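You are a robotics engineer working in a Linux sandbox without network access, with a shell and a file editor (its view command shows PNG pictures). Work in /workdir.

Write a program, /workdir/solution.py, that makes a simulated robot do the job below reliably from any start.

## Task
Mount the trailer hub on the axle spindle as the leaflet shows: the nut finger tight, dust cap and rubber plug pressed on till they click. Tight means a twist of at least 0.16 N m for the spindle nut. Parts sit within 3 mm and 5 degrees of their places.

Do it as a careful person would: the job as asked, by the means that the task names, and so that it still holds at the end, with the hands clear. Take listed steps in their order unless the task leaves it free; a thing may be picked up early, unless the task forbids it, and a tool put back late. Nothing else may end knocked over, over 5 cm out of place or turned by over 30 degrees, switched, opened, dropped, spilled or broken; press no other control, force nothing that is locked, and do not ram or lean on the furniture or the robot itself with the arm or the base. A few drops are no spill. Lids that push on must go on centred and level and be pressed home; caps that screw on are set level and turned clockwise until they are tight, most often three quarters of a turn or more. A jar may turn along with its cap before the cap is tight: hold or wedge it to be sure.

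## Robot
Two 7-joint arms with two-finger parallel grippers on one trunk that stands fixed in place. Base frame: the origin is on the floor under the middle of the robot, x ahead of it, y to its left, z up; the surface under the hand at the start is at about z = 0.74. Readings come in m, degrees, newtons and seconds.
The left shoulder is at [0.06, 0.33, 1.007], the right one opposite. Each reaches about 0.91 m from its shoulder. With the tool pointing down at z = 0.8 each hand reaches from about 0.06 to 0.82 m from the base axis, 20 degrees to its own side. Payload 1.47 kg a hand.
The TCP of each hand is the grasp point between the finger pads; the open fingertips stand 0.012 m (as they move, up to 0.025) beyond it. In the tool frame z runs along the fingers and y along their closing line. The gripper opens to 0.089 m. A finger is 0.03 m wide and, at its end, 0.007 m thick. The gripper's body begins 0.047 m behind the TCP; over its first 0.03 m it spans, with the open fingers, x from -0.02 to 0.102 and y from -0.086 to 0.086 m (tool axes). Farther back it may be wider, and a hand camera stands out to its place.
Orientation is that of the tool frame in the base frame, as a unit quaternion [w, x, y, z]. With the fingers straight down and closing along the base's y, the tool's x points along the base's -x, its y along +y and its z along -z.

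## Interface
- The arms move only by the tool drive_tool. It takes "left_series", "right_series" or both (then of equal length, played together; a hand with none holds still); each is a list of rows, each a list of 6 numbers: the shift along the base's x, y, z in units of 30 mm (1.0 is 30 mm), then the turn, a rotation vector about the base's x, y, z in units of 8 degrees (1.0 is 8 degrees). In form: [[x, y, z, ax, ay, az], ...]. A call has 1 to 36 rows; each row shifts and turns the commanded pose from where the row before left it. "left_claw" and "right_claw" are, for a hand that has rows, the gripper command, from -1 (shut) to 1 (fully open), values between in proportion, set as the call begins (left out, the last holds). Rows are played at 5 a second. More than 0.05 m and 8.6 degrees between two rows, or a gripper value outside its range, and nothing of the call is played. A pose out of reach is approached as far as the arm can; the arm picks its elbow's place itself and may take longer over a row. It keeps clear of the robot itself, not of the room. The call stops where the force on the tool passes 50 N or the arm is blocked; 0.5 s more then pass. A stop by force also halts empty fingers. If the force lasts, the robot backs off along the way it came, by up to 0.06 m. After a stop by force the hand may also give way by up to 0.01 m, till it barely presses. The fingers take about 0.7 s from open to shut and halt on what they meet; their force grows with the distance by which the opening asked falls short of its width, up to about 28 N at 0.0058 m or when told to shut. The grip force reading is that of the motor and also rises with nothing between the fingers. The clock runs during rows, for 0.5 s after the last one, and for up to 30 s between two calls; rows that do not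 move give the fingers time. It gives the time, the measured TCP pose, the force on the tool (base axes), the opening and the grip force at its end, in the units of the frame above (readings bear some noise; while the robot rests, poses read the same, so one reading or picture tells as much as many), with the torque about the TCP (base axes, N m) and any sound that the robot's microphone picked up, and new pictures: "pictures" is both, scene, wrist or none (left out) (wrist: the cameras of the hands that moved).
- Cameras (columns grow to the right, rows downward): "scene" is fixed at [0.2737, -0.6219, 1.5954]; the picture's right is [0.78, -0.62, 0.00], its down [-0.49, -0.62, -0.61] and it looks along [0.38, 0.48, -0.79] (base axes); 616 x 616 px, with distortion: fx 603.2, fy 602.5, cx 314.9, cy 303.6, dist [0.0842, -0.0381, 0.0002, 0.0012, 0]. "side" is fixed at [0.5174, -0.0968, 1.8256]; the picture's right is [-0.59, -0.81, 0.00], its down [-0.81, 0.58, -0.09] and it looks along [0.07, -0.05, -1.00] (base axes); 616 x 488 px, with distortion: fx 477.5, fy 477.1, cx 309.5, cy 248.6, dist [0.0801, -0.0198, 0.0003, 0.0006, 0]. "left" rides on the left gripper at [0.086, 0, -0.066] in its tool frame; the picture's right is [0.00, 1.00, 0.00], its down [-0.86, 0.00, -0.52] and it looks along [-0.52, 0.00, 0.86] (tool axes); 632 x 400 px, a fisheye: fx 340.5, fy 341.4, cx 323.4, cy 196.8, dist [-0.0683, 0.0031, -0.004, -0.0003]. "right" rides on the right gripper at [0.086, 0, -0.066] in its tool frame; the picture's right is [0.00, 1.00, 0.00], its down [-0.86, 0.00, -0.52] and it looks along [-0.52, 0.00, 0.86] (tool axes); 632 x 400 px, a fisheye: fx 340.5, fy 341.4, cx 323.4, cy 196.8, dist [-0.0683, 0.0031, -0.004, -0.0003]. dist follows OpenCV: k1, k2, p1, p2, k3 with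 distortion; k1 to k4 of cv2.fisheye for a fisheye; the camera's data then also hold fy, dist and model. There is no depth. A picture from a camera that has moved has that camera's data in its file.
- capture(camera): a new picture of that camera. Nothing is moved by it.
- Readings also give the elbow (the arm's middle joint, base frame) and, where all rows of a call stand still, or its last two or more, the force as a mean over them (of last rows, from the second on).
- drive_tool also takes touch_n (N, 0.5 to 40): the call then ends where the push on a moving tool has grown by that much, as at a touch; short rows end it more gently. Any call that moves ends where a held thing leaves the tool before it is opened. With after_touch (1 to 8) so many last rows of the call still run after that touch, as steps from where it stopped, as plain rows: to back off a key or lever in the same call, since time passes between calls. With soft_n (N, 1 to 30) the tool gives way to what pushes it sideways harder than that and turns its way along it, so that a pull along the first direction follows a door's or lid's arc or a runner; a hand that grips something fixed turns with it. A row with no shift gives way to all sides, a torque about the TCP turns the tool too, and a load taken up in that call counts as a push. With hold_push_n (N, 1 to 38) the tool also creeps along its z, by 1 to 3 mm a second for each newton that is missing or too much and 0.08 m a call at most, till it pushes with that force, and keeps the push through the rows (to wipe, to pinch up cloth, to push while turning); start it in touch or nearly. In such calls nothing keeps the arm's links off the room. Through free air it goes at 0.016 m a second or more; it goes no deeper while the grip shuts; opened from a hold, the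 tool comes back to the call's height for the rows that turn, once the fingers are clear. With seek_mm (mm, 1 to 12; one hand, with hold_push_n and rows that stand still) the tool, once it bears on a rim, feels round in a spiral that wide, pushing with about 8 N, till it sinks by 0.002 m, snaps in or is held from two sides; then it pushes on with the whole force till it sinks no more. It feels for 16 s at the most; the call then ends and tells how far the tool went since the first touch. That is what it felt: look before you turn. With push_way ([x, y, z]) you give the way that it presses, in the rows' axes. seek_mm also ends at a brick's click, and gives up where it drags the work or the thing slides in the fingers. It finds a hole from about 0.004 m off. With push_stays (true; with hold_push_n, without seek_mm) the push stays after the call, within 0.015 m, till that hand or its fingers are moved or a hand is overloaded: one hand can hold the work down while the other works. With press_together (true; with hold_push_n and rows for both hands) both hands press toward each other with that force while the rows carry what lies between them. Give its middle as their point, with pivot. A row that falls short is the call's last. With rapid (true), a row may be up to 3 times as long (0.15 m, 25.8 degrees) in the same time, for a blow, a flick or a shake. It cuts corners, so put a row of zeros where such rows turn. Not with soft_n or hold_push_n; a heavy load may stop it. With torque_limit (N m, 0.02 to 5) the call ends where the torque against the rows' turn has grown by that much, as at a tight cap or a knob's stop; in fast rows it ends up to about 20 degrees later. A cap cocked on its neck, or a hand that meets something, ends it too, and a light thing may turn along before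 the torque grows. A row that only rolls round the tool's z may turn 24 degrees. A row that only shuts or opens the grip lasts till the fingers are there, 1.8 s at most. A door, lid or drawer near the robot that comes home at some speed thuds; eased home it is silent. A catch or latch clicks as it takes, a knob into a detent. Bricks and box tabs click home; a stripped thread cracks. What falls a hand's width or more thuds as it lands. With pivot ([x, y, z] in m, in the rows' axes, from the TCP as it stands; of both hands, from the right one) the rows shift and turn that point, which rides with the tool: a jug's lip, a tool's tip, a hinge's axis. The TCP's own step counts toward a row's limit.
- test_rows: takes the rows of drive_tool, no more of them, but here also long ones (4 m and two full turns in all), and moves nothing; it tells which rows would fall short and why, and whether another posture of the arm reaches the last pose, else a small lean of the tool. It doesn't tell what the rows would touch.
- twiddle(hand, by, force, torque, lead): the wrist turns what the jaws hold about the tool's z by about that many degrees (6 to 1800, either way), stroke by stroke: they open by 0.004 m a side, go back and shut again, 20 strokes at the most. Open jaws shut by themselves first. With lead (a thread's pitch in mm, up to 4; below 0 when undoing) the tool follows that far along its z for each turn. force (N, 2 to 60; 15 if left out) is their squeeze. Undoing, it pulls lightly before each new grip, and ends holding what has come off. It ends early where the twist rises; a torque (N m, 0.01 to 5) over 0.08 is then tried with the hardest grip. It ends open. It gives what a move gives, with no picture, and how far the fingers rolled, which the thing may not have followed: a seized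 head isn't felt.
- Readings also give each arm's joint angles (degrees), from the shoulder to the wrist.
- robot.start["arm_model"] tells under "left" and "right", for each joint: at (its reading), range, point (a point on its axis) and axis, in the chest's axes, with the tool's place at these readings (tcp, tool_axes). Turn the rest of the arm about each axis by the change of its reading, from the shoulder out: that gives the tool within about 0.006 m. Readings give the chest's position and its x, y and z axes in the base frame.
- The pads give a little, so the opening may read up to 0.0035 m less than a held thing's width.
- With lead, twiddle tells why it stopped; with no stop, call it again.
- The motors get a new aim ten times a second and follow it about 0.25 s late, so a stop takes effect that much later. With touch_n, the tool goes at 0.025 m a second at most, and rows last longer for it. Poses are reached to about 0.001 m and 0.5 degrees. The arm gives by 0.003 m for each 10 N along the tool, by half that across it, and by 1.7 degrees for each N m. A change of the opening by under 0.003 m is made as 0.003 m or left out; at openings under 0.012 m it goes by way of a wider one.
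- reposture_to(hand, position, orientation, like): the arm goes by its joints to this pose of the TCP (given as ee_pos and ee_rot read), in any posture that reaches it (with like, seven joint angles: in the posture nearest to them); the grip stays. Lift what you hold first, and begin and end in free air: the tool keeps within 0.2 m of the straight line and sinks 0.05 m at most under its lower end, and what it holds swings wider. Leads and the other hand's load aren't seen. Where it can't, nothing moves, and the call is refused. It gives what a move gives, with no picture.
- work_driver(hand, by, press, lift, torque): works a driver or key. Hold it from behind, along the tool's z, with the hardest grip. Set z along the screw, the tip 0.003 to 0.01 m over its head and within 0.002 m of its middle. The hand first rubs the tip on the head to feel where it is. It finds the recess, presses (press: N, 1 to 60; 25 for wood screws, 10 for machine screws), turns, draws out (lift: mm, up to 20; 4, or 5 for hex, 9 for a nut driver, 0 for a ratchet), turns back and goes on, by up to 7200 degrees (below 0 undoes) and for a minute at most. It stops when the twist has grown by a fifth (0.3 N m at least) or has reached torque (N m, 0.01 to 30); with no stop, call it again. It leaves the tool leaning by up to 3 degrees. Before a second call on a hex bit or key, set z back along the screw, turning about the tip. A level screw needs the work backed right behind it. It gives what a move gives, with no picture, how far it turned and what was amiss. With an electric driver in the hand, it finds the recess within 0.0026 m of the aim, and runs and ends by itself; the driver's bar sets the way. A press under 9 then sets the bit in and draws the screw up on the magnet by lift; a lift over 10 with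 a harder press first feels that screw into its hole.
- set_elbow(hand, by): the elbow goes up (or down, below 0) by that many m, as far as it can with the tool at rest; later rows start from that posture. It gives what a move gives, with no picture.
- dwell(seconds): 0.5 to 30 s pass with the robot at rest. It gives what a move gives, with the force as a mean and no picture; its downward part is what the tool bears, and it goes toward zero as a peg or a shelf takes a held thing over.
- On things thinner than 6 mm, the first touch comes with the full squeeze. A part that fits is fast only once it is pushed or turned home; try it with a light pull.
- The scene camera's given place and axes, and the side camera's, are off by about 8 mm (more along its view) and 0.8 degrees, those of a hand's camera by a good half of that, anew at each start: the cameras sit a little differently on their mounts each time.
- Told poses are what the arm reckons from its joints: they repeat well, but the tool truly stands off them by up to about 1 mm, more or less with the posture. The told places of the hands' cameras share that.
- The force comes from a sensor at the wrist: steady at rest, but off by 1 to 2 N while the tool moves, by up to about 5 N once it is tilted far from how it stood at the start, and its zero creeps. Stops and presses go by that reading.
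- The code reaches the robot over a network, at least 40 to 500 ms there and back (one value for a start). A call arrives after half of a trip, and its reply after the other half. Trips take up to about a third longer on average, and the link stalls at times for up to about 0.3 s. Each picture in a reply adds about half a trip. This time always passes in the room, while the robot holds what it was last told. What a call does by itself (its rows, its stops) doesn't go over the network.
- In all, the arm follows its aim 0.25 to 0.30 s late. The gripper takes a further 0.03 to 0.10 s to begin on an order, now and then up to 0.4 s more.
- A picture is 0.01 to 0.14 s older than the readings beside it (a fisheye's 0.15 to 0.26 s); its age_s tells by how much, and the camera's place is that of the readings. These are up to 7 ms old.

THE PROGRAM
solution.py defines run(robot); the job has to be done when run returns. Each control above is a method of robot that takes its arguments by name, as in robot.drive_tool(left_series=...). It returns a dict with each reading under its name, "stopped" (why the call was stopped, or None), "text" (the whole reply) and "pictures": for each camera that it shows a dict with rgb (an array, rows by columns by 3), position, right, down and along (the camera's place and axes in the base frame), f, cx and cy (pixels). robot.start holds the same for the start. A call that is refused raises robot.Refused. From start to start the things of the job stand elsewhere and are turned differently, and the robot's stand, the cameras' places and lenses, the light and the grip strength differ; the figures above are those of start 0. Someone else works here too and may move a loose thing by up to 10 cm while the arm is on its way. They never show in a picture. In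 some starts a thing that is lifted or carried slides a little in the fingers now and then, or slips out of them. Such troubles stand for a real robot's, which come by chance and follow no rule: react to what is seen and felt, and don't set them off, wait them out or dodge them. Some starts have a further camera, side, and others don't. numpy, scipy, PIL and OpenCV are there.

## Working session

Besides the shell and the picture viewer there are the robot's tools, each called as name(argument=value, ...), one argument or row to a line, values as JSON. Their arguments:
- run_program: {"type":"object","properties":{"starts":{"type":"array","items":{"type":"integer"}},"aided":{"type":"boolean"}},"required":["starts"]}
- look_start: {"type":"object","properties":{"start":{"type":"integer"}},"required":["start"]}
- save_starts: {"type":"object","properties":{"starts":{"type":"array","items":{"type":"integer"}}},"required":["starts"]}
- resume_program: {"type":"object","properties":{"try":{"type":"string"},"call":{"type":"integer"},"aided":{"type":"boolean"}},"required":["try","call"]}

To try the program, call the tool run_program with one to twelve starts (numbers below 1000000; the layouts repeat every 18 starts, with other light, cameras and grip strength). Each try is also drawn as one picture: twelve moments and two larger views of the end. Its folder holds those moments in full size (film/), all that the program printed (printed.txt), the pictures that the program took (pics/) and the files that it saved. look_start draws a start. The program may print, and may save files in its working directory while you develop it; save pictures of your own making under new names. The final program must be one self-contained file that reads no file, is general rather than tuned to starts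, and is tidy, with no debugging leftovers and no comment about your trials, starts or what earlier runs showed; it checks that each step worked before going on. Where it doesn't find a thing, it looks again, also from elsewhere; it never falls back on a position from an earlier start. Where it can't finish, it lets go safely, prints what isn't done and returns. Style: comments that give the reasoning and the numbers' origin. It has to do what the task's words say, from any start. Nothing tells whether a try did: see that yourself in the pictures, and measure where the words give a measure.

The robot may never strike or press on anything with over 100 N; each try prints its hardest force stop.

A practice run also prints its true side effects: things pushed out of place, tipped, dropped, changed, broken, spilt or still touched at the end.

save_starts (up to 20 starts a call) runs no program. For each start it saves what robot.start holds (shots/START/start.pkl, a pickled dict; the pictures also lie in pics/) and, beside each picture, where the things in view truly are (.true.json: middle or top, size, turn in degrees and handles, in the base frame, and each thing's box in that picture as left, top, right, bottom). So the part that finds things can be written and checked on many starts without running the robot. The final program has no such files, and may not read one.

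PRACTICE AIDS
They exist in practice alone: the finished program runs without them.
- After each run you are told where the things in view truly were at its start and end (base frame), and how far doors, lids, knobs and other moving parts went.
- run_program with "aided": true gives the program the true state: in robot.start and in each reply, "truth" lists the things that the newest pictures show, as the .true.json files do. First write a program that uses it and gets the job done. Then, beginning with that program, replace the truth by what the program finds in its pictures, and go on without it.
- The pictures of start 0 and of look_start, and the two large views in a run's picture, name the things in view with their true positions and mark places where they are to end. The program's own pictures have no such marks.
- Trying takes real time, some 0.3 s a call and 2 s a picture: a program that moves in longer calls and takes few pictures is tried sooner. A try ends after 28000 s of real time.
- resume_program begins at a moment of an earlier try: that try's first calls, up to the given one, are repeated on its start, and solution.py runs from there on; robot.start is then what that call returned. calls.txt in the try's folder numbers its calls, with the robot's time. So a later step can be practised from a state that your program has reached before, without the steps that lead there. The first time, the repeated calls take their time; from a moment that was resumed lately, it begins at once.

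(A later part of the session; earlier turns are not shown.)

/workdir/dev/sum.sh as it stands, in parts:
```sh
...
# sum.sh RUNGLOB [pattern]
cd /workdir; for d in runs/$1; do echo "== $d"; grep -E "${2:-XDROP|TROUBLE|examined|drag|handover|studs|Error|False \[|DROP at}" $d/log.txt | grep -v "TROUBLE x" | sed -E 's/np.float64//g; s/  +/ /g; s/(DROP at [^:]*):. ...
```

```bash
cd /workdir && f(){ sed -n "/^$2 /,/^$3 /p" runs/029_start$1/log.txt | sed -E 's/np.float64//g; s/array//g; s/  +/ /g' | cut -c1-${4:-170}; echo; }; f 131 228 331; f 143 172 307; f 136 77 84; grep -B3 -A3 "^84 TR" runs/029_start136/log.txt | cut -c1-200; f 136 152 170
```

```text
228 XDROP large bearing r 130 z 92 spindle [ 508.75 -130.75] -> None
228 TROUBLE x
245 stray [615. 189.] 0.49924812
246 ease left [-149.0, 47.1, 143.8, 134.7, -25.6, 86.7, 27.4]
247 eased [-20.7, -35.1, -0.7, 136.2, -0.4, 79.1, 0.4]
253 silhouette large bearing [648.86 168. 766.83] [0.43 0.75 0.5 ] 60.00 0.11 flat 0.06
253 pose large bearing [616.67 193.03 739.63] []
253 stray [669. 181.] 0.1593985
270 ease right [127.5, 38.8, -157.2, 135.8, 14.4, 81.4, -15.3]
271 eased [-20.5, -35.0, -0.8, 136.3, -0.2, 79.2, 0.0]
275 inspect large bearing [-1.22 2.07 6.81] 2.78 0.35 -0.44792718 err -
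275 TROUBLE the large bearing is not seen on the spindle
291 stray [615. 197.] 0.6631579
298 silhouette large bearing [640.29 176.46 764.08] [0.22 0.67 0.71] 45.00 0.08 flat 0.05
298 pose large bearing [613.17 199.96 739.63] []
298 stray [665. 175.] 0.28421053
304 silhouette large bearing [632.55 180.8 764.08] [0.22 0.67 0.71] 45.00 0.08 flat 0.05
304 pose large bearing [665.1 173.57 739.63] []
304 stray [567. 223.] 0.16992481
320 stray [ 489. -105.] 0.030075189
327 silhouette large bearing [472.38 -76.39 766.96] [-0.1 -0.96 0.26] 75.00 0.26 flat 0.16
327 pose large bearing [495.54 -87.07 739.63] []
331 inspect large bearing [-0.68 0.66 0.37] 0.36 0.37 -0.3044151 err -

172 XDROP large bearing r 95 z 93 spindle [ 609.75 -181.25] -> [604. -77. 748.] t0
172 TROUBLE x
189 stray [851. 183.] 0.4481203
190 ease left [37.4, -51.0, -39.2, 134.6, -29.8, 89.1, 32.1]
191 eased [-20.8, -35.5, -0.3, 136.7, -0.5, 78.7, 0.7]
197 silhouette large bearing [847.39 199.98 775.4 ] [ 0.94 -0.2 0.26] 75.00 0.06 flat 0.03
197 pose large bearing [855.93 181.2 739.73] []
197 stray [519. 3.] 0.17894737
213 stray [ 503. -715.] 0.14285715
220 silhouette large bearing [ 484.72 -668.62 766.93] [-0.43 -0.75 0.5 ] 60.00 0.17 flat 0.11
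220 pose large bearing [ 507.94 -697.2 739.73] []
220 stray [ 559. -133.] 0.02255639
220 ease right [12.2, 47.0, -73.5, 90.5, 45.9, 77.7, 82.8]
222 eased [-20.6, -35.2, -0.4, 136.2, -0.6, 79.0, 0.8]
228 silhouette large bearing [ 574.58 -127.34 765.87] [ 0.1 -0.99 0. ] 90.00 0.27 flat 0.17
228 pose large bearing [ 562.02 -123.75 739.73] []
228 ease right [-35.7, 35.9, 72.0, 101.8, -36.5, 69.8, -85.5]
230 eased [-20.8, -34.7, -1.0, 135.8, 0.1, 79.3, -0.3]
234 inspect large bearing [ 0.05 0.9 -1.18] 0.53 0.42 -0.15491939 err [101. 21.7 -52.9] t0
234 TROUBLE the large bearing is not seen on the spindle
250 stray [523. 7.] 0.33684212
257 silhouette large bearing [556.53 -15.06 766.94] [0.79 0.35 0.5 ] 60.00 0.11 flat 0.06
257 pose large bearing [524.54 11.6 739.73] []
257 stray [ 529. -685.] 0.29172933
264 silhouette large bearing [ 493.87 -680.3 767.4 ] [-0.94 -0.2 0.26] 75.00 0.19 flat 0.10
264 pose large bearing [ 529.54 -687.44 739.73] []
264 stray [ 913. -499.] 0.10977444
265 ease left [-72.5, -46.4, 35.6, 134.9, 24.9, 85.9, -27.0]
266 eased [-20.5, -35.3, -0.7, 136.5, -0.5, 78.7, 0.5]
282 stray [ 529. -685.] 0.29172933
282 stray [ 913. -499.] 0.10977444
289 silhouette large bearing [ 921.27 -451.1 773.81] [0.87 0. 0.5 ] 60.00 0.02 flat 0.02
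289 pose large bearing [ 907.41 -489.22 739.73] []
289 stray [589. -87.] 0.06616542
295 silhouette large bearing [603.72 -78.57 754.22] [0.03 0.26 0.97] 15.00 0.40 flat 0.40
295 pose large bearing [596.17 -78.57 739.73] [(True, 0.8, ([604.08, -78.39, 741.24]), 2, 0.8), (True, 0.69, ([604. , -78.37, 741.32]), 2, 0.82), (True, 0.56, ([603.91, -
295 examined large bearing True [604.08 -78.39 747.73] 0.00 true [604. -77. 748.] t0
295 choose large bearing right [ 604.08 -78.39 768.05 -160. 0. ] False [ 0. 0. 28.32] 0.00
299 traced [603.58 -78.89 739.73] [603.16 -78.42 739.32] 0.89 err [-1.3 1. 0.7] t0
305 gripped 47.30 17.80 [-1.95 -0. 33.45]
305 spot [ 481.95 -370. 773.18 -180. 0. ]
 306 [play<move] stopped in row 3 (right hand): the held thing left the tool; the commanded pose is now the measured one
 DROP at [0.34, 0.4406, 1.0396] [0.6024, -0.0785, 0.8087]: grease seal [ 610 -180 789] t180; large bearing [602 -78 782] t0; trailer hub [504 -55 778] t0; small bearing [
307 TROUBLE a part slipped out of the right hand


73 spot [ 680.15 -430.04  767.   -195.    -20.  ]
79 choose grease seal right [ 680.75 -429.82  763.17 -185.04    0.  ] True [ 0.    0.   23.32] 0
84 traced [ 680.75 -429.82  739.85] [ 685.7  -431.69  739.84] 0.28 err [-105.4    4.     0.6] t0
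84 TROUBLE the grease seal is no longer where it was
101 stray [ 793. -433.] 0.46197993
107 silhouette grease seal [ 790.42 -435.12  743.85] [0. 0. 1.] 0.00 0.82 flat 0.82
107 pose grease seal [ 790.42 -435.12  739.85] [(True, 0.69, array([ 790.97, -435.99,  740.29]), 1, 0.82), (True, 0.53, array([ 790.97, -435.97,  740.5 ]), 1, 0.82), (True, 0.4, array([ 790.87, -436.9
152 silhouette grease seal [ 828.03 -117.97 743.85] [0. 0. 1.] 0.00 0.72 flat 0.72
152 pose grease seal [ 828.03 -117.97 739.85] [(True, 0.5, ([ 827.48, -118.34, 740.61]), 1, 0.71), (True, 0.51, ([ 822.31, -116.63, 747.08]), 4, 0.4), (True, 0.41, ([ 822
152 examined grease seal True [ 827.48 -118.34 743.85] 0.00 true [ 828. -119. 744.] t180
152 choose grease seal right [ 823.03 -119.95 767.54 -160. -30. ] True [-9.75 0. 26.35] -30
 153 [play<move] right hand out of reach, approached as far as the arm can: row 1 (row 1: the arm is stretched; short by 0.003 m and 2.0 degrees)
 154 [play<move] right hand out of reach, approached as far as the arm can: row 1 (row 1: the arm is stretched; short by 0.006 m and 6.0 degrees)
 155 [play<move] right hand out of reach, approached as far as the arm can: row 1 (row 1: the arm is stretched; short by 0.006 m and 6.0 degrees)
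 156 [play<move] right hand out of reach, approached as far as the arm can: row 1 (row 1: the arm is stretched; short by 0.005 m and 4.0 degrees)
 157 [play<move] right hand out of reach, approached as far as the arm can: row 1 (row 1: the arm is stretched; short by 0.006 m and 6.0 degrees)
 158 [play<move] right hand out of reach, approached as far as the arm can: row 1 (row 1: the arm is stretched; short by 0.007 m and 6.0 degrees)
158 TROUBLE the right arm does not get to where it should
158 choose grease seal right [ 823.03 -119.95 767.54 -160. -30. ] True [-9.75 0. 26.35] -30
 159 [play<move] right hand out of reach, approached as far as the arm can: row 1 (row 1: the arm is stretched; short by 0.007 m and 6.0 degrees)
 160 [play<move] right hand out of reach, approached as far as the arm can: row 1 (row 1: the arm is stretched; short by 0.006 m and 5.0 degrees)
 161 [play<move] right hand out of reach, approached as far as the arm can: row 1 (row 1: the arm is stretched; short by 0.006 m and 5.0 degrees)
 162 [play<move] right hand out of reach, approached as far as the arm can: row 1 (row 1: the arm is stretched; short by 0.007 m and 6.0 degrees)
 163 [play<move] right hand out of reach, approached as far as the arm can: row 1 (row 1: the arm is stretched; short by 0.007 m and 6.0 degrees)
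 164 [play<move] right hand out of reach, approached as far as the arm can: row 1 (row 1: the arm is stretched; short by 0.005 m and 4.0 degrees)
164 TROUBLE the right arm does not get to where it should
164 choose grease seal right [ 823.03 -119.95 767.54 -160. -30. ] True [-9.75 0. 26.35] -30
169 traced [ 826.98 -117.84 739.85] [ 827.95 -117.94 740.95] 0.95 err [ 0.7 -1. -0.7] t180
176 gripped 46.10 2.30 [-10.15 0. 26.21]
177 orange 0.23
177 spot [ 675.69 -390. 767.62 -180. -30. ]
183 choose grease seal right [ 679.88 -390.55 763.17 -189.83 0. ] True [ 0. 0. 23.32] 0
188 traced [ 680.38 -389.05 739.85] [ 680.71 -389.28 740.51] 0.96 err -
195 gripped 44.00 2.30 [-0.46 -0. 24.65]
196 orange 0.23
201 orange 0.24
205 settled [ 0.06 0.04 153.11]
206 lowered [ 0.12 -0.22 80.51] [0.5 0.6 0.2]
212 inspect grease seal [-0.32 -0.91 0.45] 1.60 0.62 0.46195698 err [-0.9 -0.4 -0.1] t180
212 choose large bearing right [ 507.5 197.5 764.17 -130. 0. ] True [ 0. 0. 24.32] 0
216 traced [508. 198. 739.85] [507.43 197.72 739.88] 0.98 err [ 0.8 -0.1 0.1] t0
222 gripped 50.40 16.30 [ 0. -0. 24.65]
 226 [play<grip] heard: thud
 DROP at [0.3407, 0.4392, 1.0409] [0.605, 0.0527, 0.8754]: grease seal [660 -31 789] t180; large bearing [607 125 748] t0; trailer hub [ 509 -138 778] t0; small bearing [
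230 XDROP large bearing r 99 z 111 spindle [660.25 -29.75] -> [607. 125. 748.] t0
230 TROUBLE x
247 stray [609. 127.] 0.15789475
264 stray [ 495. -515.] 0.042105265
271 silhouette large bearing [ 481.93 -457.33 767.81] [-0.88 -0.39 0.26] 75.00 0.17 flat 0.11
271 pose large bearing [ 499.78 -494.81 739.85] []
275 inspect large bearing [-0.44 0.81 1.24] 1.16 0.36 -0.29593295 err [-160.7 -21.1 -55.3] t0
275 TROUBLE the large bearing is not seen on the spindle
291 stray [651. 17.] 0.49323308
298 silhouette large bearing [625.01 19.82 766.42] [-0.31 -0.95 0. ] 90.00 0.28 flat 0.16
298 pose large bearing [648.37 23.41 739.85] []
298 stray [609. 129.] 0.2736842
304 silhouette large bearing [605.51 122.75 760.17] [-0.25 -0.43 0.87] 30.00 0.42 flat 0.42
304 pose large bearing [605.51 122.75 739.85] [(True, 0.71, ([606.67, 124.85, 740.24]), 0, 0.86), (True, 0.51, ([606.66, 124.79, 740.32]), 1, 0.87), (True, 0.34, ([604.79
304 examined large bearing True [606.67 124.85 747.85] 0.00 true [607. 125. 748.] t0
304 choose large bearing left [610.27 123.54 765.42 160. -10. ] True [-8.21 0. 24.51] -10
308 traced [607.17 125.35 739.85] [606.87 125.1 740.39] 0.94 err [-0.1 -0. -0.4] t0
314 gripped 51.70 16.90 [-8.92 0. 24.48]
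319 held large bearing 51.20 15.90 [-0.02 0.47 -0. ] 0.80 err [0.3 0.5 0.2] t0
323 settled [ 0.01 0.08 152.81]
324 lowered [ 0.41 0.28 80.71] [ 0.8 0.2 -1.7]
331 inspect large bearing [-0.15 0.22 0.45] 1.93 0.55 0.2827045 err [ 0.9 0.6 -0.1] t0
331 choose hub right [ 509.5 -137.5 808.17 -161.48 0. ] True [ 0. 0. 68.32] 0
335 traced [ 510. -137. 739.85] [ 509.62 -137.21 740.46] 0.84 err [ 0.8 -0.6 -1. ] t0
342 gripped 54.00 25.20 [ 0.45 -0. 68.55]
 347 [play<grip] heard: thud, thud, thud
 DROP at [0.34, 0.4398, 1.0393] [0.5752, -0.0904, 0.9345]: grease seal [660 -31 789] t180; large bearing [660 -30 802] t0; trailer hub [1094 -886 48] t151; small bearing 
352 XDROP hub r 104 z 126 spindle [660.25 -29.75] -> None
352 TROUBLE x
369 stray [661. 13.] 0.03113069
391 inspect hub [ 0.36 1.56 11.57] 1.45 0.33 -0.88983303 err -
391 TROUBLE the hub is not seen on the spindle
407 stray [635. -21.] 0.10190896
429 inspect hub [-3.88 -0.7 12.12] 2.62 0.32 -0.8419003 err -
429 TROUBLE the hub is not seen on the spindle
445 stray [663. 13.] 0.03465492
446 ease left [128.2, 39.0, -157.3, 136.1, 14.0, 80.7, -14.6]
447 eased [-20.5, -35.3, -0.4, 136.5, -0.6, 78.6, 0.7]
468 inspect hub [-4.32 1.86 12.4 ] 1.73 0.35 -0.8697803 err -
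468 TROUBLE the hub is not seen on the spindle
484 stray [633. -17.] 0.10161527
506 inspect hub [-3.18 2.94 12.24] 0.51 0.37 -0.8709447 err -
506 TROUBLE the hub is not seen on the spindle
522 stray [615. -25.] 0.02437592
523 ease left [128.5, 39.0, -157.8, 136.2, 13.8, 80.8, -14.5]
524 eased [-20.5, -35.5, -0.6, 136.7, -0.7, 78.6, 0.9]
545 inspect hub [0.31 3.09 4.21] 0.85 0.31 -0.87562186 err -
545 TROUBLE the hub is not seen on the spindle
545 ease right [-134.1, -50.9, 141.4, 55.9, 29.1, 81.7, -102.3]
547 eased [-20.5, -35.7, -0.7, 136.8, -0.5, 78.5, 0.5]
563 stray [645. -25.] 0.106901616
585 inspect hub [-2.86 2.43 5.2 ] 0.77 0.27 -0.88492644 err -
585 TROUBLE the hub is not seen on the spindle
END 
```

```bash
cd /workdir; ls; wc -l src/*.py; cat dev/build.sh; cat dev/sub.py; cat dev/off.py; cat dev/sum.sh
```

```text
__pycache__
dev
pics
runs
shots
solution.py
src
src_v1
src_v2
src_v3
src_v4
start0
v
  168 src/a_head.py
  301 src/b_vision.py
  214 src/c_arm.py
  286 src/d_bench.py
  171 src/e_plan.py
  492 src/f_job.py
   50 src/z_dev.py
 1682 total
#!/bin/bash
cd /workdir; if [ "$1" = final ]; then cat src/[a-y]_*.py | grep -v '^ *note(' > solution.py; else cat src/[a-z]_*.py > solution.py; fi; python3 -m py_compile solution.py && wc -l solution.py
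def sub(p,a,b):
    p='/workdir/src/'+p; s=open(p).read(); assert s.count(a)==1,(p,a,s.count(a)); open(p,'w').write(s.replace(a,b))
def between(f,a,b,new):
    f='/workdir/src/'+f; s=open(f).read(); i=s.index(a); j=s.index(b,i); open(f,'w').write(s[:i]+new+s[j:])
import sys,glob,time,pickle; sys.path[:0]=['/workdir/dev']
import cam
src=''.join(open(f).read() for f in sorted(glob.glob('/workdir/src/[a-y]_*.py')))
exec(compile(src,'sol','exec'))
np.set_printoptions(precision=2,suppress=True,linewidth=200)
TN=dict(zip(PARTS,['grease seal','large bearing','trailer hub','small bearing','thrust washer','spindle nut','nut retainer','dust cap','grease plug']))
def mkview(f,mount=np.zeros(6),opening=88.9):
    c=cam.load(f); v=View(c,mount)
    A=np.array([[0,1,0],[-0.857,0,-0.515],[-0.515,0,0.857]]); R=v.told_axes.T@A; tcp=v.told_place-R@np.array([86,0,-66.])
    b=hand_blocks(opening)
    for k in range(6): v.hide(tcp+b[k]@R.T)
    return v
def survey(s,run='011'):
    try: return [mkview(f,m) for f,m in pickle.load(open(f'/tmp/sv_{run}_{s}.pkl','rb'))]
    except FileNotFoundError: pass
    out=[];rec=[]
    for h in('right','left'):
        fs=sorted(glob.glob(f'/workdir/runs/{run}_start{s}/pics/*_{h}.png'))[1:9]
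        vs=[mkview(f) for f in fs]; m,z=calibrate(vs,740.); print(s,h,m,round(z,2)); out+=vs; rec+=[(f,m) for f in fs]
    pickle.dump(rec,open(f'/tmp/sv_{run}_{s}.pkl','wb')); return out
def load_run(d):
    "calls, and {call number: picture file}"
    calls=pickle.load(open(d+'/calls.pkl','rb')); fs=sorted(f for f in glob.glob(d+'/pics/*.png') if '/000_' not in f)
    fs.sort(key=lambda f:int(f.split('/')[-1].split('_')[0]))
    caps=[c for c in calls if c[1]=='capture']; assert len(caps)==len(fs),(len(caps),len(fs))
    return calls,{c[0]:f for c,f in zip(caps,fs)}
def cal_run(d):
    calls,P=load_run(d); k=sorted(P); out={}; V=[]
    for h,ks in(('right',k[:8]),('left',k[8:16])):
        vs=[mkview(P[i]) for i in ks]; out[h],z=calibrate(vs,740.); V+=vs; print(h,out[h],z)
    return calls,P,out,V
def endviews(s,run='018'):
    d=f'/workdir/runs/{run}_start{s}'; M,T=pickle.load(open(d+'/end.pkl','rb'))
    fs=sorted([f for f in glob.glob(d+'/pics/*.png') if 'scene' not in f and 'side' not in f],key=lambda f:int(f.split('/')[-1].split('_')[0]))[-16:]
    return [mkview(f,M[0 if 'right' in f else 1]) for f in fs]
def toimg(p): return np.clip(np.exp(p.tone)*(170,140,100),0,255).astype(np.uint8)
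def crop(v,c,half=42,n=200):
    u=v.project(np.array(c,float)); k=half*v.focal[0]/np.linalg.norm(c-v.place)
    return cv2.resize(cv2.getRectSubPix(v.rgb,(int(2*k),int(2*k)),tuple(map(float,u))),(n,n),interpolation=cv2.INTER_CUBIC)
def nearviews(V,c,k):
    c=np.array(c,float); ok=[v for v in V if v.sample(v.valid,c.reshape(1,1,3))[0,0]>0.5]
    return sorted(ok,key=lambda v:np.linalg.norm(v.place-c))[:k]
import re
def run_views(run):
    "calls and a function: call number -> View, with the run's own mounts"
    calls,P=load_run('/workdir/runs/'+run); log=open(f'/workdir/runs/{run}/log.txt').read(); M={}
    for h,a in re.findall(r'mount (\w+) \[(.*?)\]\n',log): M[h]=np.array([float(x) for x in re.findall(r'-?\d+\.\d+',a.replace('float64',''))])
    if len(M)<2: M={**cal_run('/workdir/runs/'+run)[2],**M}
    W={}; w={'left':88.9,'right':88.9}
    for n,nm,who,kw,r in calls:
        for h in w:
            if h+'_grip_width' in r: w[h]=1000*r[h+'_grip_width']
        if nm=='capture' and kw['camera'] in M: W[n]=(kw['camera'],w[kw['camera']],who)
    return calls,W,lambda n:mkview(P[n],M[W[n][0]],W[n][1])
#!/bin/bash
# sum.sh RUNGLOB [pattern]
cd /workdir; for d in runs/$1; do echo "== $d"; grep -E "${2:-XDROP|TROUBLE|examined|drag|handover|studs|Error|False \[|DROP at}" $d/log.txt | grep -v "TROUBLE x" | sed -E 's/np.float64//g; s/  +/ /g; s/(DROP at [^:]*):.*/\1/' | cut -c1-${3:-170}; done
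```

```bash
cd /workdir; cat src/a_head.py src/b_vision.py
```

```text
"""Mounts a trailer hub on its spindle, part by part as the leaflet shows.

Lengths are in mm and angles in degrees, in the base frame unless said otherwise.
A pose of the tool is (x, y, z, yaw, pitch): yaw is the way the hand's camera faces and
pitch leans the fingers that way; at pitch 0 they point straight down.
"""
from copy import copy
from dataclasses import dataclass, replace
from functools import cache, partial
from itertools import product
from typing import NamedTuple

import cv2
import numpy as np
from scipy.optimize import least_squares
from scipy.spatial.transform import Rotation

# Tints are log(red/green) and log(green/blue) less those of the table's wood in the
# same picture, which takes out the light's colour and the camera's cast.
GREY, ORANGE, YELLOW, RED = (-0.16, -0.28), (0.35, 0.0), (0.01, 0.43), (0.44, -0.21)


class Edge(NamedTuple):
    """A round edge of a part. Black rubber shows only its outline: where its wall faces the
    camera, the edge is seen at the wall's foot, `wall` lower (below 0 for the wall of a bore)."""
    radius: float
    height: float
    wall: float = 0.0


@dataclass(frozen=True)
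class Part:
    """A round part. The sizes are measured on the parts; heights count from its underside."""
    name: str
    height: float
    radius: float
    seat: float     # height of its underside above the table once it is mounted
    width: float    # the gripper's reading when it holds the part
    squeeze: float  # the opening asked for: 6 mm short gives the full force, rubber gets less
    bite: float     # height of the fingertips on the part
    edges: tuple    # by which it is seen from above
    band: float     # radius at which it is plain and has its tint, at the first edge's height
    tint: tuple = GREY

    def bold_edges(self):
        """The edges that are true circles: the nut's outline is a hexagon."""
        return self.edges[:1] if self is NUT else self.edges

    def rim(self):
        """The heights between which it has its full radius."""
        return (34, 42) if self.name == HUB.name else (0, self.height)

    def solid(self):
        """Points 1.5 mm apart that fill it."""
        xy, z = cells((0, 0), int(self.radius / 0.75) + 1, 1.5).reshape(-1, 2), np.arange(0, self.height + 0.1, 1.5)
        outer = np.where((z >= self.rim()[0]) & (z <= self.rim()[1]), self.radius, BARREL_RADIUS)
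        bore = 0 if self.name == PLUG.name else min(self.edges).radius
        spot, layer = np.nonzero((apart(xy, (0, 0))[:, None] < outer) & (apart(xy, (0, 0))[:, None] > bore))
        return at_height(xy[spot], z[layer])


SEAL = Part("grease seal", 8, 28, 45, 56, 45, 0, (Edge(22.0, 7.5), Edge(28.2, 7.5)), 25.3, ORANGE)
LARGE = Part("large bearing", 16, 27, 54, 52.6, 45, 1, (Edge(15.4, 16), Edge(22.6, 16)), 19)
HUB = Part("hub", 77, 64, 46, 54.5, 45, 45, (Edge(64, 40), Edge(22.8, 77)), 57)
SMALL = Part("small bearing", 15, 22.5, 108, 43.2, 36, 4, (Edge(10.5, 15), Edge(21.7, 15)), 16)
WASHER = Part("washer", 3, 19, 123, 38.2, 31, -5, (Edge(9.0, 3), Edge(19.0, 3)), 14)
NUT = Part("nut", 15, 15.6, 126.5, 27, 20, 4, (Edge(8.5, 15), Edge(14.3, 15)), 11.5)
RETAINER = Part("nut retainer", 11, 18.5, 132.5, 36.7, 31, 1, (Edge(9.1, 11), Edge(18.6, 11)), 14, YELLOW)
CAP = Part("dust cap", 41, 28.5, 117, 56.5, 53, 18, (Edge(10.4, 41), Edge(26.7, 41)), 18)
PLUG = Part("rubber plug", 13, 16, 155, 31.3, 28, 2.5, (Edge(16, 11.5, 7.5),), 10)
PARTS = (SEAL, LARGE, HUB, SMALL, WASHER, NUT, RETAINER, CAP, PLUG)  # the leaflet's order

# A part that falls may land upside down. The seal, the washer and the nut are the same on both sides.
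UPSIDE_DOWN = {
    LARGE: replace(LARGE, bite=4, edges=(Edge(15.4, 16), Edge(25, 16)), band=20),
    HUB: replace(HUB, width=67.5, squeeze=57, edges=(Edge(64, 42), Edge(18.5, 54))),
    SMALL: replace(SMALL, bite=1, edges=(Edge(10.5, 15), Edge(17.5, 15)), band=14),
    RETAINER: replace(RETAINER, edges=(Edge(9.3, 1), Edge(16, 11)), band=12.5, tint=(0.05, 0.5)),
    CAP: replace(CAP, edges=(Edge(28.3, 41), Edge(10.4, 1.5))),
    PLUG: replace(PLUG, edges=(Edge(16, 9.5, 7.5),)),
}

PLUG_STEM_RADIUS = 10.2

SPINDLE_TOP, SPINDLE_TIP_RADIUS = 149.3, 8
PLATE_TOP, PLATE_HALF = 8, 70
REST_TOP, RIDGE_HALF = 21, (29, 7.5)  # the washer lies on the ridge of a wooden rest
REST_BASE, REST_HALF = 12, (35, 39.5)
FLANGE_TOP, BARREL_RADIUS = 45, 30
STUD_TOP, STUD_CIRCLE = 65, 49  # the hub's four wheel studs
LEAFLET_HALF, LEAFLET_TOP, LEAFLET_LEAN = 205, 280, np.radians(29)

UP = np.array([0.0, 0.0, 1.0])
STEEP = 40  # a part that leans further is beyond the fingers' pitch, and has to be toppled first

# Where parts are sought: all of the table top that the two hands reach (middle, half sides).
AREA = (np.array([570.0, 0.0]), (380, 780))


class Trouble(Exception):
    """A step did not work."""


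class Lost(Trouble):
    """The part is no longer between the fingers."""


def heading(angle):
    """The unit vectors, in the table's plane, at these angles."""
    return np.stack([np.cos(np.radians(angle)), np.sin(np.radians(angle))], -1)


def at_height(xy, z):
    xy = np.asarray(xy, float)[..., :2]
    return np.concatenate([xy, np.broadcast_to(z, xy.shape[:-1])[..., None]], -1)


def apart(a, b):
    """Distance in the table's plane."""
    return np.linalg.norm(np.asarray(a)[..., :2] - np.asarray(b)[..., :2], axis=-1)


def tilt(axis):
    return np.degrees(np.arccos(min(axis[2], 1)))


def leaning(angle, toward):
    """The axis that leans by an angle toward a heading."""
    return at_height(np.sin(np.radians(angle)) * heading(toward), np.cos(np.radians(angle)))


def lean_of(axis):
    """The least turn that brings the upright onto an axis."""
    return Rotation.from_quat([*np.cross(UP, axis), 1 + axis[2]])


# ---------------------------------------------------------------- the hand's shape

def tool_axes(yaw, pitch):
    return Rotation.from_euler("ZY", [yaw, 180 - pitch], degrees=True)


def fingertip(opening):
    """How far the tips stand beyond the TCP: 12 mm when open, more as their 55 mm links swing in."""
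    return np.sqrt(55 ** 2 - (opening / 2 - 9) ** 2) - 30


def hand_blocks(opening):
    """Blocks of points (tool frame) that fill the hand; the first four are the fingers."""
    y, z = opening / 2, fingertip(opening)
    boxes = [((-15, 15), (y, y + 7), (z - 11, z)),           # fingertip
             ((-15, 15), (y, y + 14), (z - 50, z - 11)),     # finger
             ((-9, 9), (y, y + 28), (-45, z - 42)),          # link
             ((-9, 9), (20, y + 45), (-70, -42)),            # knuckle
             ((-28, 28), (0, 52), (-77, -47)),               # palm
             ((-38, 38), (0, 52), (-120, -77)),              # body
             ((-60, -38), (0, 18), (-120, -82)),             # box at the back
             ((38, 110), (0, 14), (-100, -63)),              # camera on its bracket
             ((-48, 48), (0, 48), (-170, -120))]             # wrist
    blocks = []
    for box in boxes:
        step = 11 if blocks else 5.5  # the fingertips go closest to things
        sides = [np.linspace(low, high, int((high - low) / step) + 2) for low, high in box]
        points = np.stack(np.meshgrid(*sides), -1).reshape(-1, 3)
        blocks += [points, points * (1, -1, 1)]
    return blocks


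# ---------------------------------------------------------------- seeing

class View:
    """One picture of a hand's fisheye camera."""

    def __init__(self, picture, mount):
        self.rgb = np.ascontiguousarray(picture["rgb"])
        self.focal = np.array([picture["f"], picture["fy"]])
        self.middle = np.array([picture["cx"], picture["cy"]])
        self.dist = np.array(picture["dist"], float)
        self.told_place = 1000 * np.array(picture["position"])
        self.told_axes = Rotation.from_matrix([picture[k] for k in ("right", "down", "along")]).as_matrix()
        self.correct(mount)
        # Wood is the one large warm surface, and the yardstick for all colours.
        tone = np.log(self.rgb.astype(np.float32) + 8)
        warm = tints(tone)
        wood = (abs(warm[..., 0] - 0.2) < 0.18) & (abs(warm[..., 1] - 0.47) < 0.33) & (self.rgb[..., 1] > 50)
        self.tone = tone - np.median(tone[wood if wood.sum() > 2000 else tone[..., 0] > 0], 0)
        rows, columns = np.indices(wood.shape)  # the lens shows a disc of about 1 rad
        self.valid = (np.hypot(columns - self.middle[0], rows - self.middle[1]) < self.focal[0]).astype(np.float32)
        self.valid[:3] = self.valid[-3:] = self.valid[:, :3] = self.valid[:, -3:] = 0

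    def correct(self, mount):
        """Apply how far the camera sits off its told place (shift and turn, in its own axes)."""
        self.place = self.told_place + mount[:3] @ self.told_axes
        self.axes = Rotation.from_rotvec(-mount[3:6], degrees=True).as_matrix() @ self.told_axes

    def squared(self, axis, pivot):
        """The view as it would be if all were turned about a pivot till that axis stood upright."""
        view, turn = copy(self), lean_of(axis).as_matrix()
        view.place, view.axes = pivot + (self.place - pivot) @ turn, self.axes @ turn
        return view

    def hide(self, points):
        """Leave out the part of the picture that a body with these points covers."""
        outline = cv2.convexHull(self.project(points).astype(np.int32))
        cv2.fillPoly(self.valid, [outline], 0)
        cv2.polylines(self.valid, [outline], True, 0, 7)

    def project(self, points):
        q = (points - self.place) @ self.axes.T
        r = np.hypot(q[..., 0], q[..., 1]) + 1e-9
        t = np.minimum(np.arctan2(r, q[..., 2]), 1.4)  # the lens model folds back beyond 80 degrees
        bent = t * np.polyval(np.r_[self.dist[::-1], 1], t * t)
        return self.middle + self.focal * q[..., :2] * (bent / r)[..., None]

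    def bearings(self, pixels):
        flat = ((pixels - self.middle) / self.focal).reshape(-1, 1, 2)
        return at_height(cv2.fisheye.undistortPoints(flat, np.eye(3), self.dist)[:, 0], 1.0)

    def on_plane(self, bearings, z):
        rays = bearings @ self.axes
        return self.place + rays * ((z - self.place[2]) / rays[:, 2:])

    def sample(self, image, points):
        return cv2.remap(image, self.project(points).astype(np.float32), None, cv2.INTER_CUBIC)


def tints(tone):
    return tone[..., :2] - tone[..., 1:]


def is_wood(tone):
    return (np.linalg.norm(tints(tone), axis=-1) < 0.17) & (tone.mean(-1) > -0.7)


def cells(centre, counts, size):
    """The x, y of the cells of a map around a centre."""
    sides = [size * (np.arange(n) - (n - 1) / 2) for n in np.broadcast_to(counts, 2)]
    return np.asarray(centre)[:2] + np.stack(np.meshgrid(*sides), -1)


def calibrate(views, table):
    """How the camera truly sits on the hand, and the table's height, from the wood's grain.

    A speck of grain must fall on the same spot of the table in all views. These differ
    in place, yaw and pitch, which fixes all six figures of the mount.
    """
    sift, specks = cv2.SIFT_create(1500, contrastThreshold=0.008), []
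    for view in views:
        xy = cells(view.on_plane(np.array([[0, -0.1, 1]]), table)[0], 750, 0.8)
        plane = at_height(xy, table)
        wood = is_wood(view.sample(view.tone, plane)) & (view.sample(view.valid, plane) > 0.5)
        grey = cv2.cvtColor(view.sample(view.rgb, plane), cv2.COLOR_RGB2GRAY)
        found, looks = sift.detectAndCompute(grey, cv2.erode(wood.astype(np.uint8), np.ones((13, 13))))
        if len(found) > 10:
            specks.append((view, at_height(xy[0, 0] + 0.8 * cv2.KeyPoint_convert(found), table), looks))
    pairs = []
    for i, (one, here, looks) in enumerate(specks):
        for other, there, others in specks[:i]:
            a, b = np.array([(m.queryIdx, m.trainIdx) for m, n in cv2.BFMatcher().knnMatch(looks, others, k=2)
                             if m.distance < 0.75 * n.distance], int).reshape(-1, 2).T
            near = apart(here[a], there[b]) < 40
            if near.sum() > 5:
                pairs.append((one, other, one.bearings(one.project(here[a[near]])), other.project(there[b[near]])))
    if len(pairs) < 2 * len(views):
        raise Trouble("too little of the table's grain is seen to calibrate a hand's camera")

    def misfit(guess):
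        for view in views:
            view.correct(guess)
        return np.concatenate([(other.project(one.on_plane(rays, guess[6])) - pixels).ravel()
                               for one, other, rays, pixels in pairs])

    guess = np.r_[np.zeros(6), table]
    for loss, pixels in (("soft_l1", 2.0), ("cauchy", 0.6)):
        guess = least_squares(misfit, guess, loss=loss, f_scale=pixels, x_scale="jac", max_nfev=40).x
    if np.median(abs(misfit(guess))) > 1.5:
        raise Trouble("the views of a hand's camera do not agree")
    return guess[:6], guess[6]


class Plan:
    """Views blended into a map of one level plane. Only what lies at its height comes out sharp."""

    def __init__(self, views, centre, half, z, size=1.0, even=False):
        counts = np.ceil(np.broadcast_to(half, 2) / size / 4).astype(int)
        self.size, self.xy = size, cells(centre, 8 * counts, size)
        coarse = at_height(cells(centre, counts, 8 * size), z)
        tone, edge, total = 0, 0, 1e-12
        for view in views:
            # Near and steep views count most, unless all are to count evenly.
            # Projection is smooth: every 8th cell is enough.
            distance = np.linalg.norm(coarse - view.place, axis=-1)
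            merit = (max(view.place[2] - z, 0) ** 4 / distance ** 6) ** (0.15 if even else 1)
            pixels, merit = (cv2.resize(a.astype(np.float32), None, fx=8, fy=8) for a in (view.project(coarse), merit))
            weight = merit * cv2.remap(view.valid, pixels, None, cv2.INTER_NEAREST)
            seen = cv2.remap(view.tone, pixels, None, cv2.INTER_LINEAR)
            dx, dy = (cv2.Sobel(seen, -1, *way, scale=0.125 / size) for way in ((1, 0), (0, 1)))
            xx, yy, xy = (cv2.transform(a, np.ones((1, 3))) for a in (dx * dx, dy * dy, dx * dy))
            # Edges as doubled angles, so that dark-on-light equals light-on-dark; their
            # strength levels off at 8 % a mm, about twice that of the wood's grain.
            edge = edge + (xx - yy + 2j * xy) * (weight / (xx + yy + 0.08 ** 2))
            tone, total = tone + seen * weight[..., None], total + weight
        self.tone, self.seen = (tone / total[..., None]).astype(np.float32), total > 1e-9
        self.edge = (edge / total).astype(np.complex64)

    def ring(self, radius):
        offsets = cells((0, 0), 2 * int(radius / self.size) + 7, self.size)
        weights = np.exp(-0.5 * ((apart(offsets, (0, 0)) - radius) / (0.6 * self.size)) ** 2)
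        return weights / weights.sum(), np.arctan2(offsets[..., 1], offsets[..., 0])

    def ring_mean(self, values, radius):
        return cv2.filter2D(values, -1, self.ring(radius)[0])

    def ring_edge(self, radius):
        """For each cell, how much of a circle round it is an edge (0 to 1)."""
        weights, angle = self.ring(radius)
        return (cv2.filter2D(self.edge.real.copy(), -1, weights * np.cos(2 * angle))
                + cv2.filter2D(self.edge.imag.copy(), -1, weights * np.sin(2 * angle)))

    def best(self, score):
        cell = np.unravel_index(np.argmax(score), score.shape)
        return float(score[cell]), self.xy[cell]

    def at(self, values, xy):
        column, row = np.moveaxis(np.rint((xy - self.xy[0, 0]) / self.size).astype(int), -1, 0)
        return values[row.clip(0, len(values) - 1), column.clip(0, values.shape[1] - 1)]

    def near(self, values, xy):
        return values[apart(self.xy, xy) < 1.5].max()

    def sides(self, centre, yaws, distance, along):
        """For each yaw, how much of a straight side is an edge; it faces that way, so far from the centre."""
        xy = centre[:2] + distance * heading(yaws)[..., None, :] + along[:, None] * heading(yaws + 90)[..., None, :]
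        return (self.at(self.edge, xy).mean(-1) * np.exp(-2j * np.radians(yaws))).real


def likeness(part, plan_at):
    """For each cell, how well the part fits there: about 0.7 for the part itself.

    plan_at(height) gives the plan at that height on the part.
    """
    edges = [plan_at(edge.height).ring_edge(edge.radius) for edge in part.edges]
    plan, outermost = plan_at(part.edges[0].height), max(part.edges).radius
    tone = plan.ring_mean(plan.tone, part.band)
    mottle = np.sqrt(np.maximum(plan.ring_mean(plan.tone ** 2, part.band) - tone ** 2, 0).mean(-1))
    score = (np.min(edges, 0) + np.mean(edges, 0)) / 2 - 0.4 * mottle
    score -= 2 * np.maximum(np.linalg.norm(tints(tone) - part.tint, axis=-1) - 0.06, 0)
    if outermost - part.band > 4:  # a narrower ring is all edge in a blurred picture
        score -= np.maximum(plan.ring_edge(part.band), 0)
    if part.name == PLUG.name:  # it has few edges to tell it by, but it is black
        score -= np.maximum(tone.mean(-1) + 0.55, 0)
    return np.where(plan.ring_mean(plan.seen.astype(np.float32), outermost) > 0.7, score, -1)


def polygon_yaw(views, centre, z, corners, across):
    """The way one side of a regular polygon faces."""
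    yaws = np.arange(0, 360 / corners)
    half_side = across / 2 * np.tan(np.pi / corners)
    fit = Plan(views, centre, across, z, across / 80).sides(
        centre, yaws[:, None] + np.arange(0, 360, 360 / corners), across / 2, np.linspace(-0.9, 0.9, 25) * half_side)
    return np.degrees(np.angle(np.sum(fit.mean(1) * np.exp(1j * np.radians(yaws * corners))))) / corners


def yaw_of(part, views, place):
    """The way a flat of the nut faces, a stud of the hub stands, or the rest's ridge runs."""
    if part is NUT:
        return polygon_yaw(views, place, place[2] + part.height, 6, part.width)
    if part is HUB:  # bright studs on a dark flange
        plan, yaws = Plan(views, place, 64, place[2] + STUD_TOP - 3), np.arange(0, 360, 2)
        bright = plan.at(plan.tone.mean(-1), place[:2] + STUD_CIRCLE * heading(yaws))
        return np.degrees(np.angle(np.sum(bright * np.exp(4j * np.radians(yaws))))) / 4
    if part is WASHER:
        plan, yaws = Plan(views, place, 64, place[2] - REST_TOP + REST_BASE), np.arange(0, 180, 2)
        along = np.linspace(-32, 32, 33)
        return float(yaws[np.argmax(sum(plan.sides(place, yaws + 90 * k, REST_HALF[k % 2], along) for k in range(4)))])
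    return 0.0


@dataclass
class Fit:
    """Where a part's edges were found."""
    place: np.ndarray
    axis: np.ndarray
    share: float  # of the points on the edges, those that were seen where they belong


def trace(views, place, edges, axis=UP, sink=0.05, lean=0.05, blur=1.0, reach=6):
    """Refine a place and axis to a fraction of a pixel from the edges round them.

    They may be off by `reach` sideways, by about `sink` in height and `lean` degrees in
    tilt. Blur shifts an edge evenly all round, so the radii may be off by about `blur`.
    """
    views = [view.squared(axis, place) for view in views]
    plans = [Plan(views, place, max(edges).radius + reach + 3, place[2] + edge.height, 0.5) for edge in edges]
    score = sum(plan.ring_edge(edge.radius) for plan, edge in zip(plans, edges))
    start = plans[0].best(score - 9.0 * (apart(plans[0].xy, place) > reach))[1]
    guess = first = np.r_[start, place[2], 0, 0, [edge.radius for edge in edges]]
    doubt = np.r_[9, 9, sink, lean, lean, [blur] * len(edges)]
    spokes, offsets = heading(np.arange(0, 360, 6)), np.arange(-2.4, 2.5, 0.1)

    def frame(x):
        return Rotation.from_rotvec([x[3], x[4], 0], degrees=True).as_matrix()

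    def misfit(x):
        gaps = []
        for view, rays, heights, k in marks:
            eye, rays = (view.place - x[:3]) @ frame(x), rays @ view.axes @ frame(x)
            gaps.append(apart(eye + rays * ((heights - eye[2]) / rays[:, 2])[:, None], (0, 0)) - x[5 + k])
        return np.concatenate([0.5 * (x - first) / doubt, *gaps])

    for _ in range(3):
        marks = []
        for view in views:
            for k, edge in enumerate(edges):
                facing = edge.wall * (spokes @ (view.place - guess[:3])[:2] - edge.radius) > 0
                heights = edge.height - abs(edge.wall) * facing
                points = guess[:3] + at_height((guess[5 + k] + offsets)[:, None, None] * spokes, heights) @ frame(guess).T
                strip = cv2.GaussianBlur(view.sample(view.rgb.astype(np.float32), points), (1, 0), 0.1, sigmaY=2.5)
                slope = np.linalg.norm(np.gradient(strip, 0.1, axis=0), axis=-1)
                step = np.argmax(slope * np.cos(offsets / 2.2)[:, None], 0), np.arange(len(spokes))
                sure = (slope[step] > 6) & (abs(offsets[step[0]]) < 2) & (view.sample(view.valid, points)[step] > 0.5)
                if sure.any():
                    marks.append((view, view.bearings(view.project(points[step][sure])), heights[sure], k))
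        fit = least_squares(misfit, guess, loss=lambda z: robust(z, len(first)), f_scale=0.25)
        guess = fit.x
    share = np.sum(abs(fit.fun[len(first):]) < 0.5) / (len(views) * len(edges) * len(spokes))
    return Fit(place + lean_of(axis).apply(guess[:3] - place), lean_of(axis).apply(frame(guess)[:, 2]), share)


def robust(squares, plain):
    """Cauchy's loss with its derivatives, but plain squares for the first few residuals."""
    loss = np.array([np.log1p(squares), 1 / (1 + squares), -1 / (1 + squares) ** 2])
    loss[:, :plain] = squares[:plain], np.ones(plain), np.zeros(plain)
    return loss


def pose_of(part, views, spot):
    """How a fallen part lies near a spot on what bears it: its shape that way up and its fit, or None.

    Either side may be up, and it may lean any way; each such pose is tried, 12 degrees and 4 mm apart.
    """
    shapes, found = {part, UPSIDE_DOWN.get(part, part)}, {}
    for angle, count in ((0, 1), (12, 6), (24, 11), (36, 15), (48, 18)):
        for axis in (leaning(angle, toward) for toward in np.arange(count) * 360 / count):
            # Where its underside would be if its middle were over the spot and its lower edge on the ground.
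            base = at_height(spot - part.height / 2 * axis, spot[2] + min(part.radius, BARREL_RADIUS) * np.hypot(*axis[:2]))
            squared = [view.squared(axis, base) for view in views]
            plan_at = cache(lambda height: Plan(squared, base, part.radius + 26, base[2] + height, even=True))
            for shape, z in product(shapes, range(0, 21, 4)):
                score, plan = likeness(shape, lambda height: plan_at(z + height)), plan_at(z + shape.edges[0].height)
                score, xy = plan.best(score - 9.0 * (apart(plan.xy, base) > 22))
                if score > found.get((shape, angle), [0.25])[0]:  # what is not this part scores 0.2 at most
                    found[shape, angle] = score, base + lean_of(axis).apply(at_height(xy, base[2] + z) - base), axis
    fits = [(shape, trace(views, place, shape.bold_edges(), axis, sink=2, lean=6, blur=0.3, reach=2), score)
            for (shape, _), (score, place, axis) in found.items()]
    note("pose", part.name, spot, [(s is part, round(c, 2), f.place, round(tilt(f.axis)), round(float(f.share), 2)) for s, f, c in sorted(fits, key=lambda f: -f[1].share - f[2])[:3]])
    if max([fit.share for _, fit, _ in fits], default=0) < 0.4:
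        return None
    shape, fit, _ = max(fits, key=lambda entry: entry[1].share + entry[2])
    if part is PLUG:  # its outline is the same either way up, but the stem shows
        plan = Plan([view.squared(fit.axis, fit.place) for view in views], fit.place, 16,
                    fit.place[2] + shape.edges[0].height + 3.5, 0.5)
        stem = plan.near(plan.ring_edge(PLUG_STEM_RADIUS), fit.place)
        note("stem", stem)
        true = UPSIDE_DOWN[part] if stem > 0.2 else part  # about 0.4 with the stem up, and under 0.1 without
        fit.place, shape = fit.place + (shape.edges[0].height - true.edges[0].height) * fit.axis, true
    return shape, fit
```

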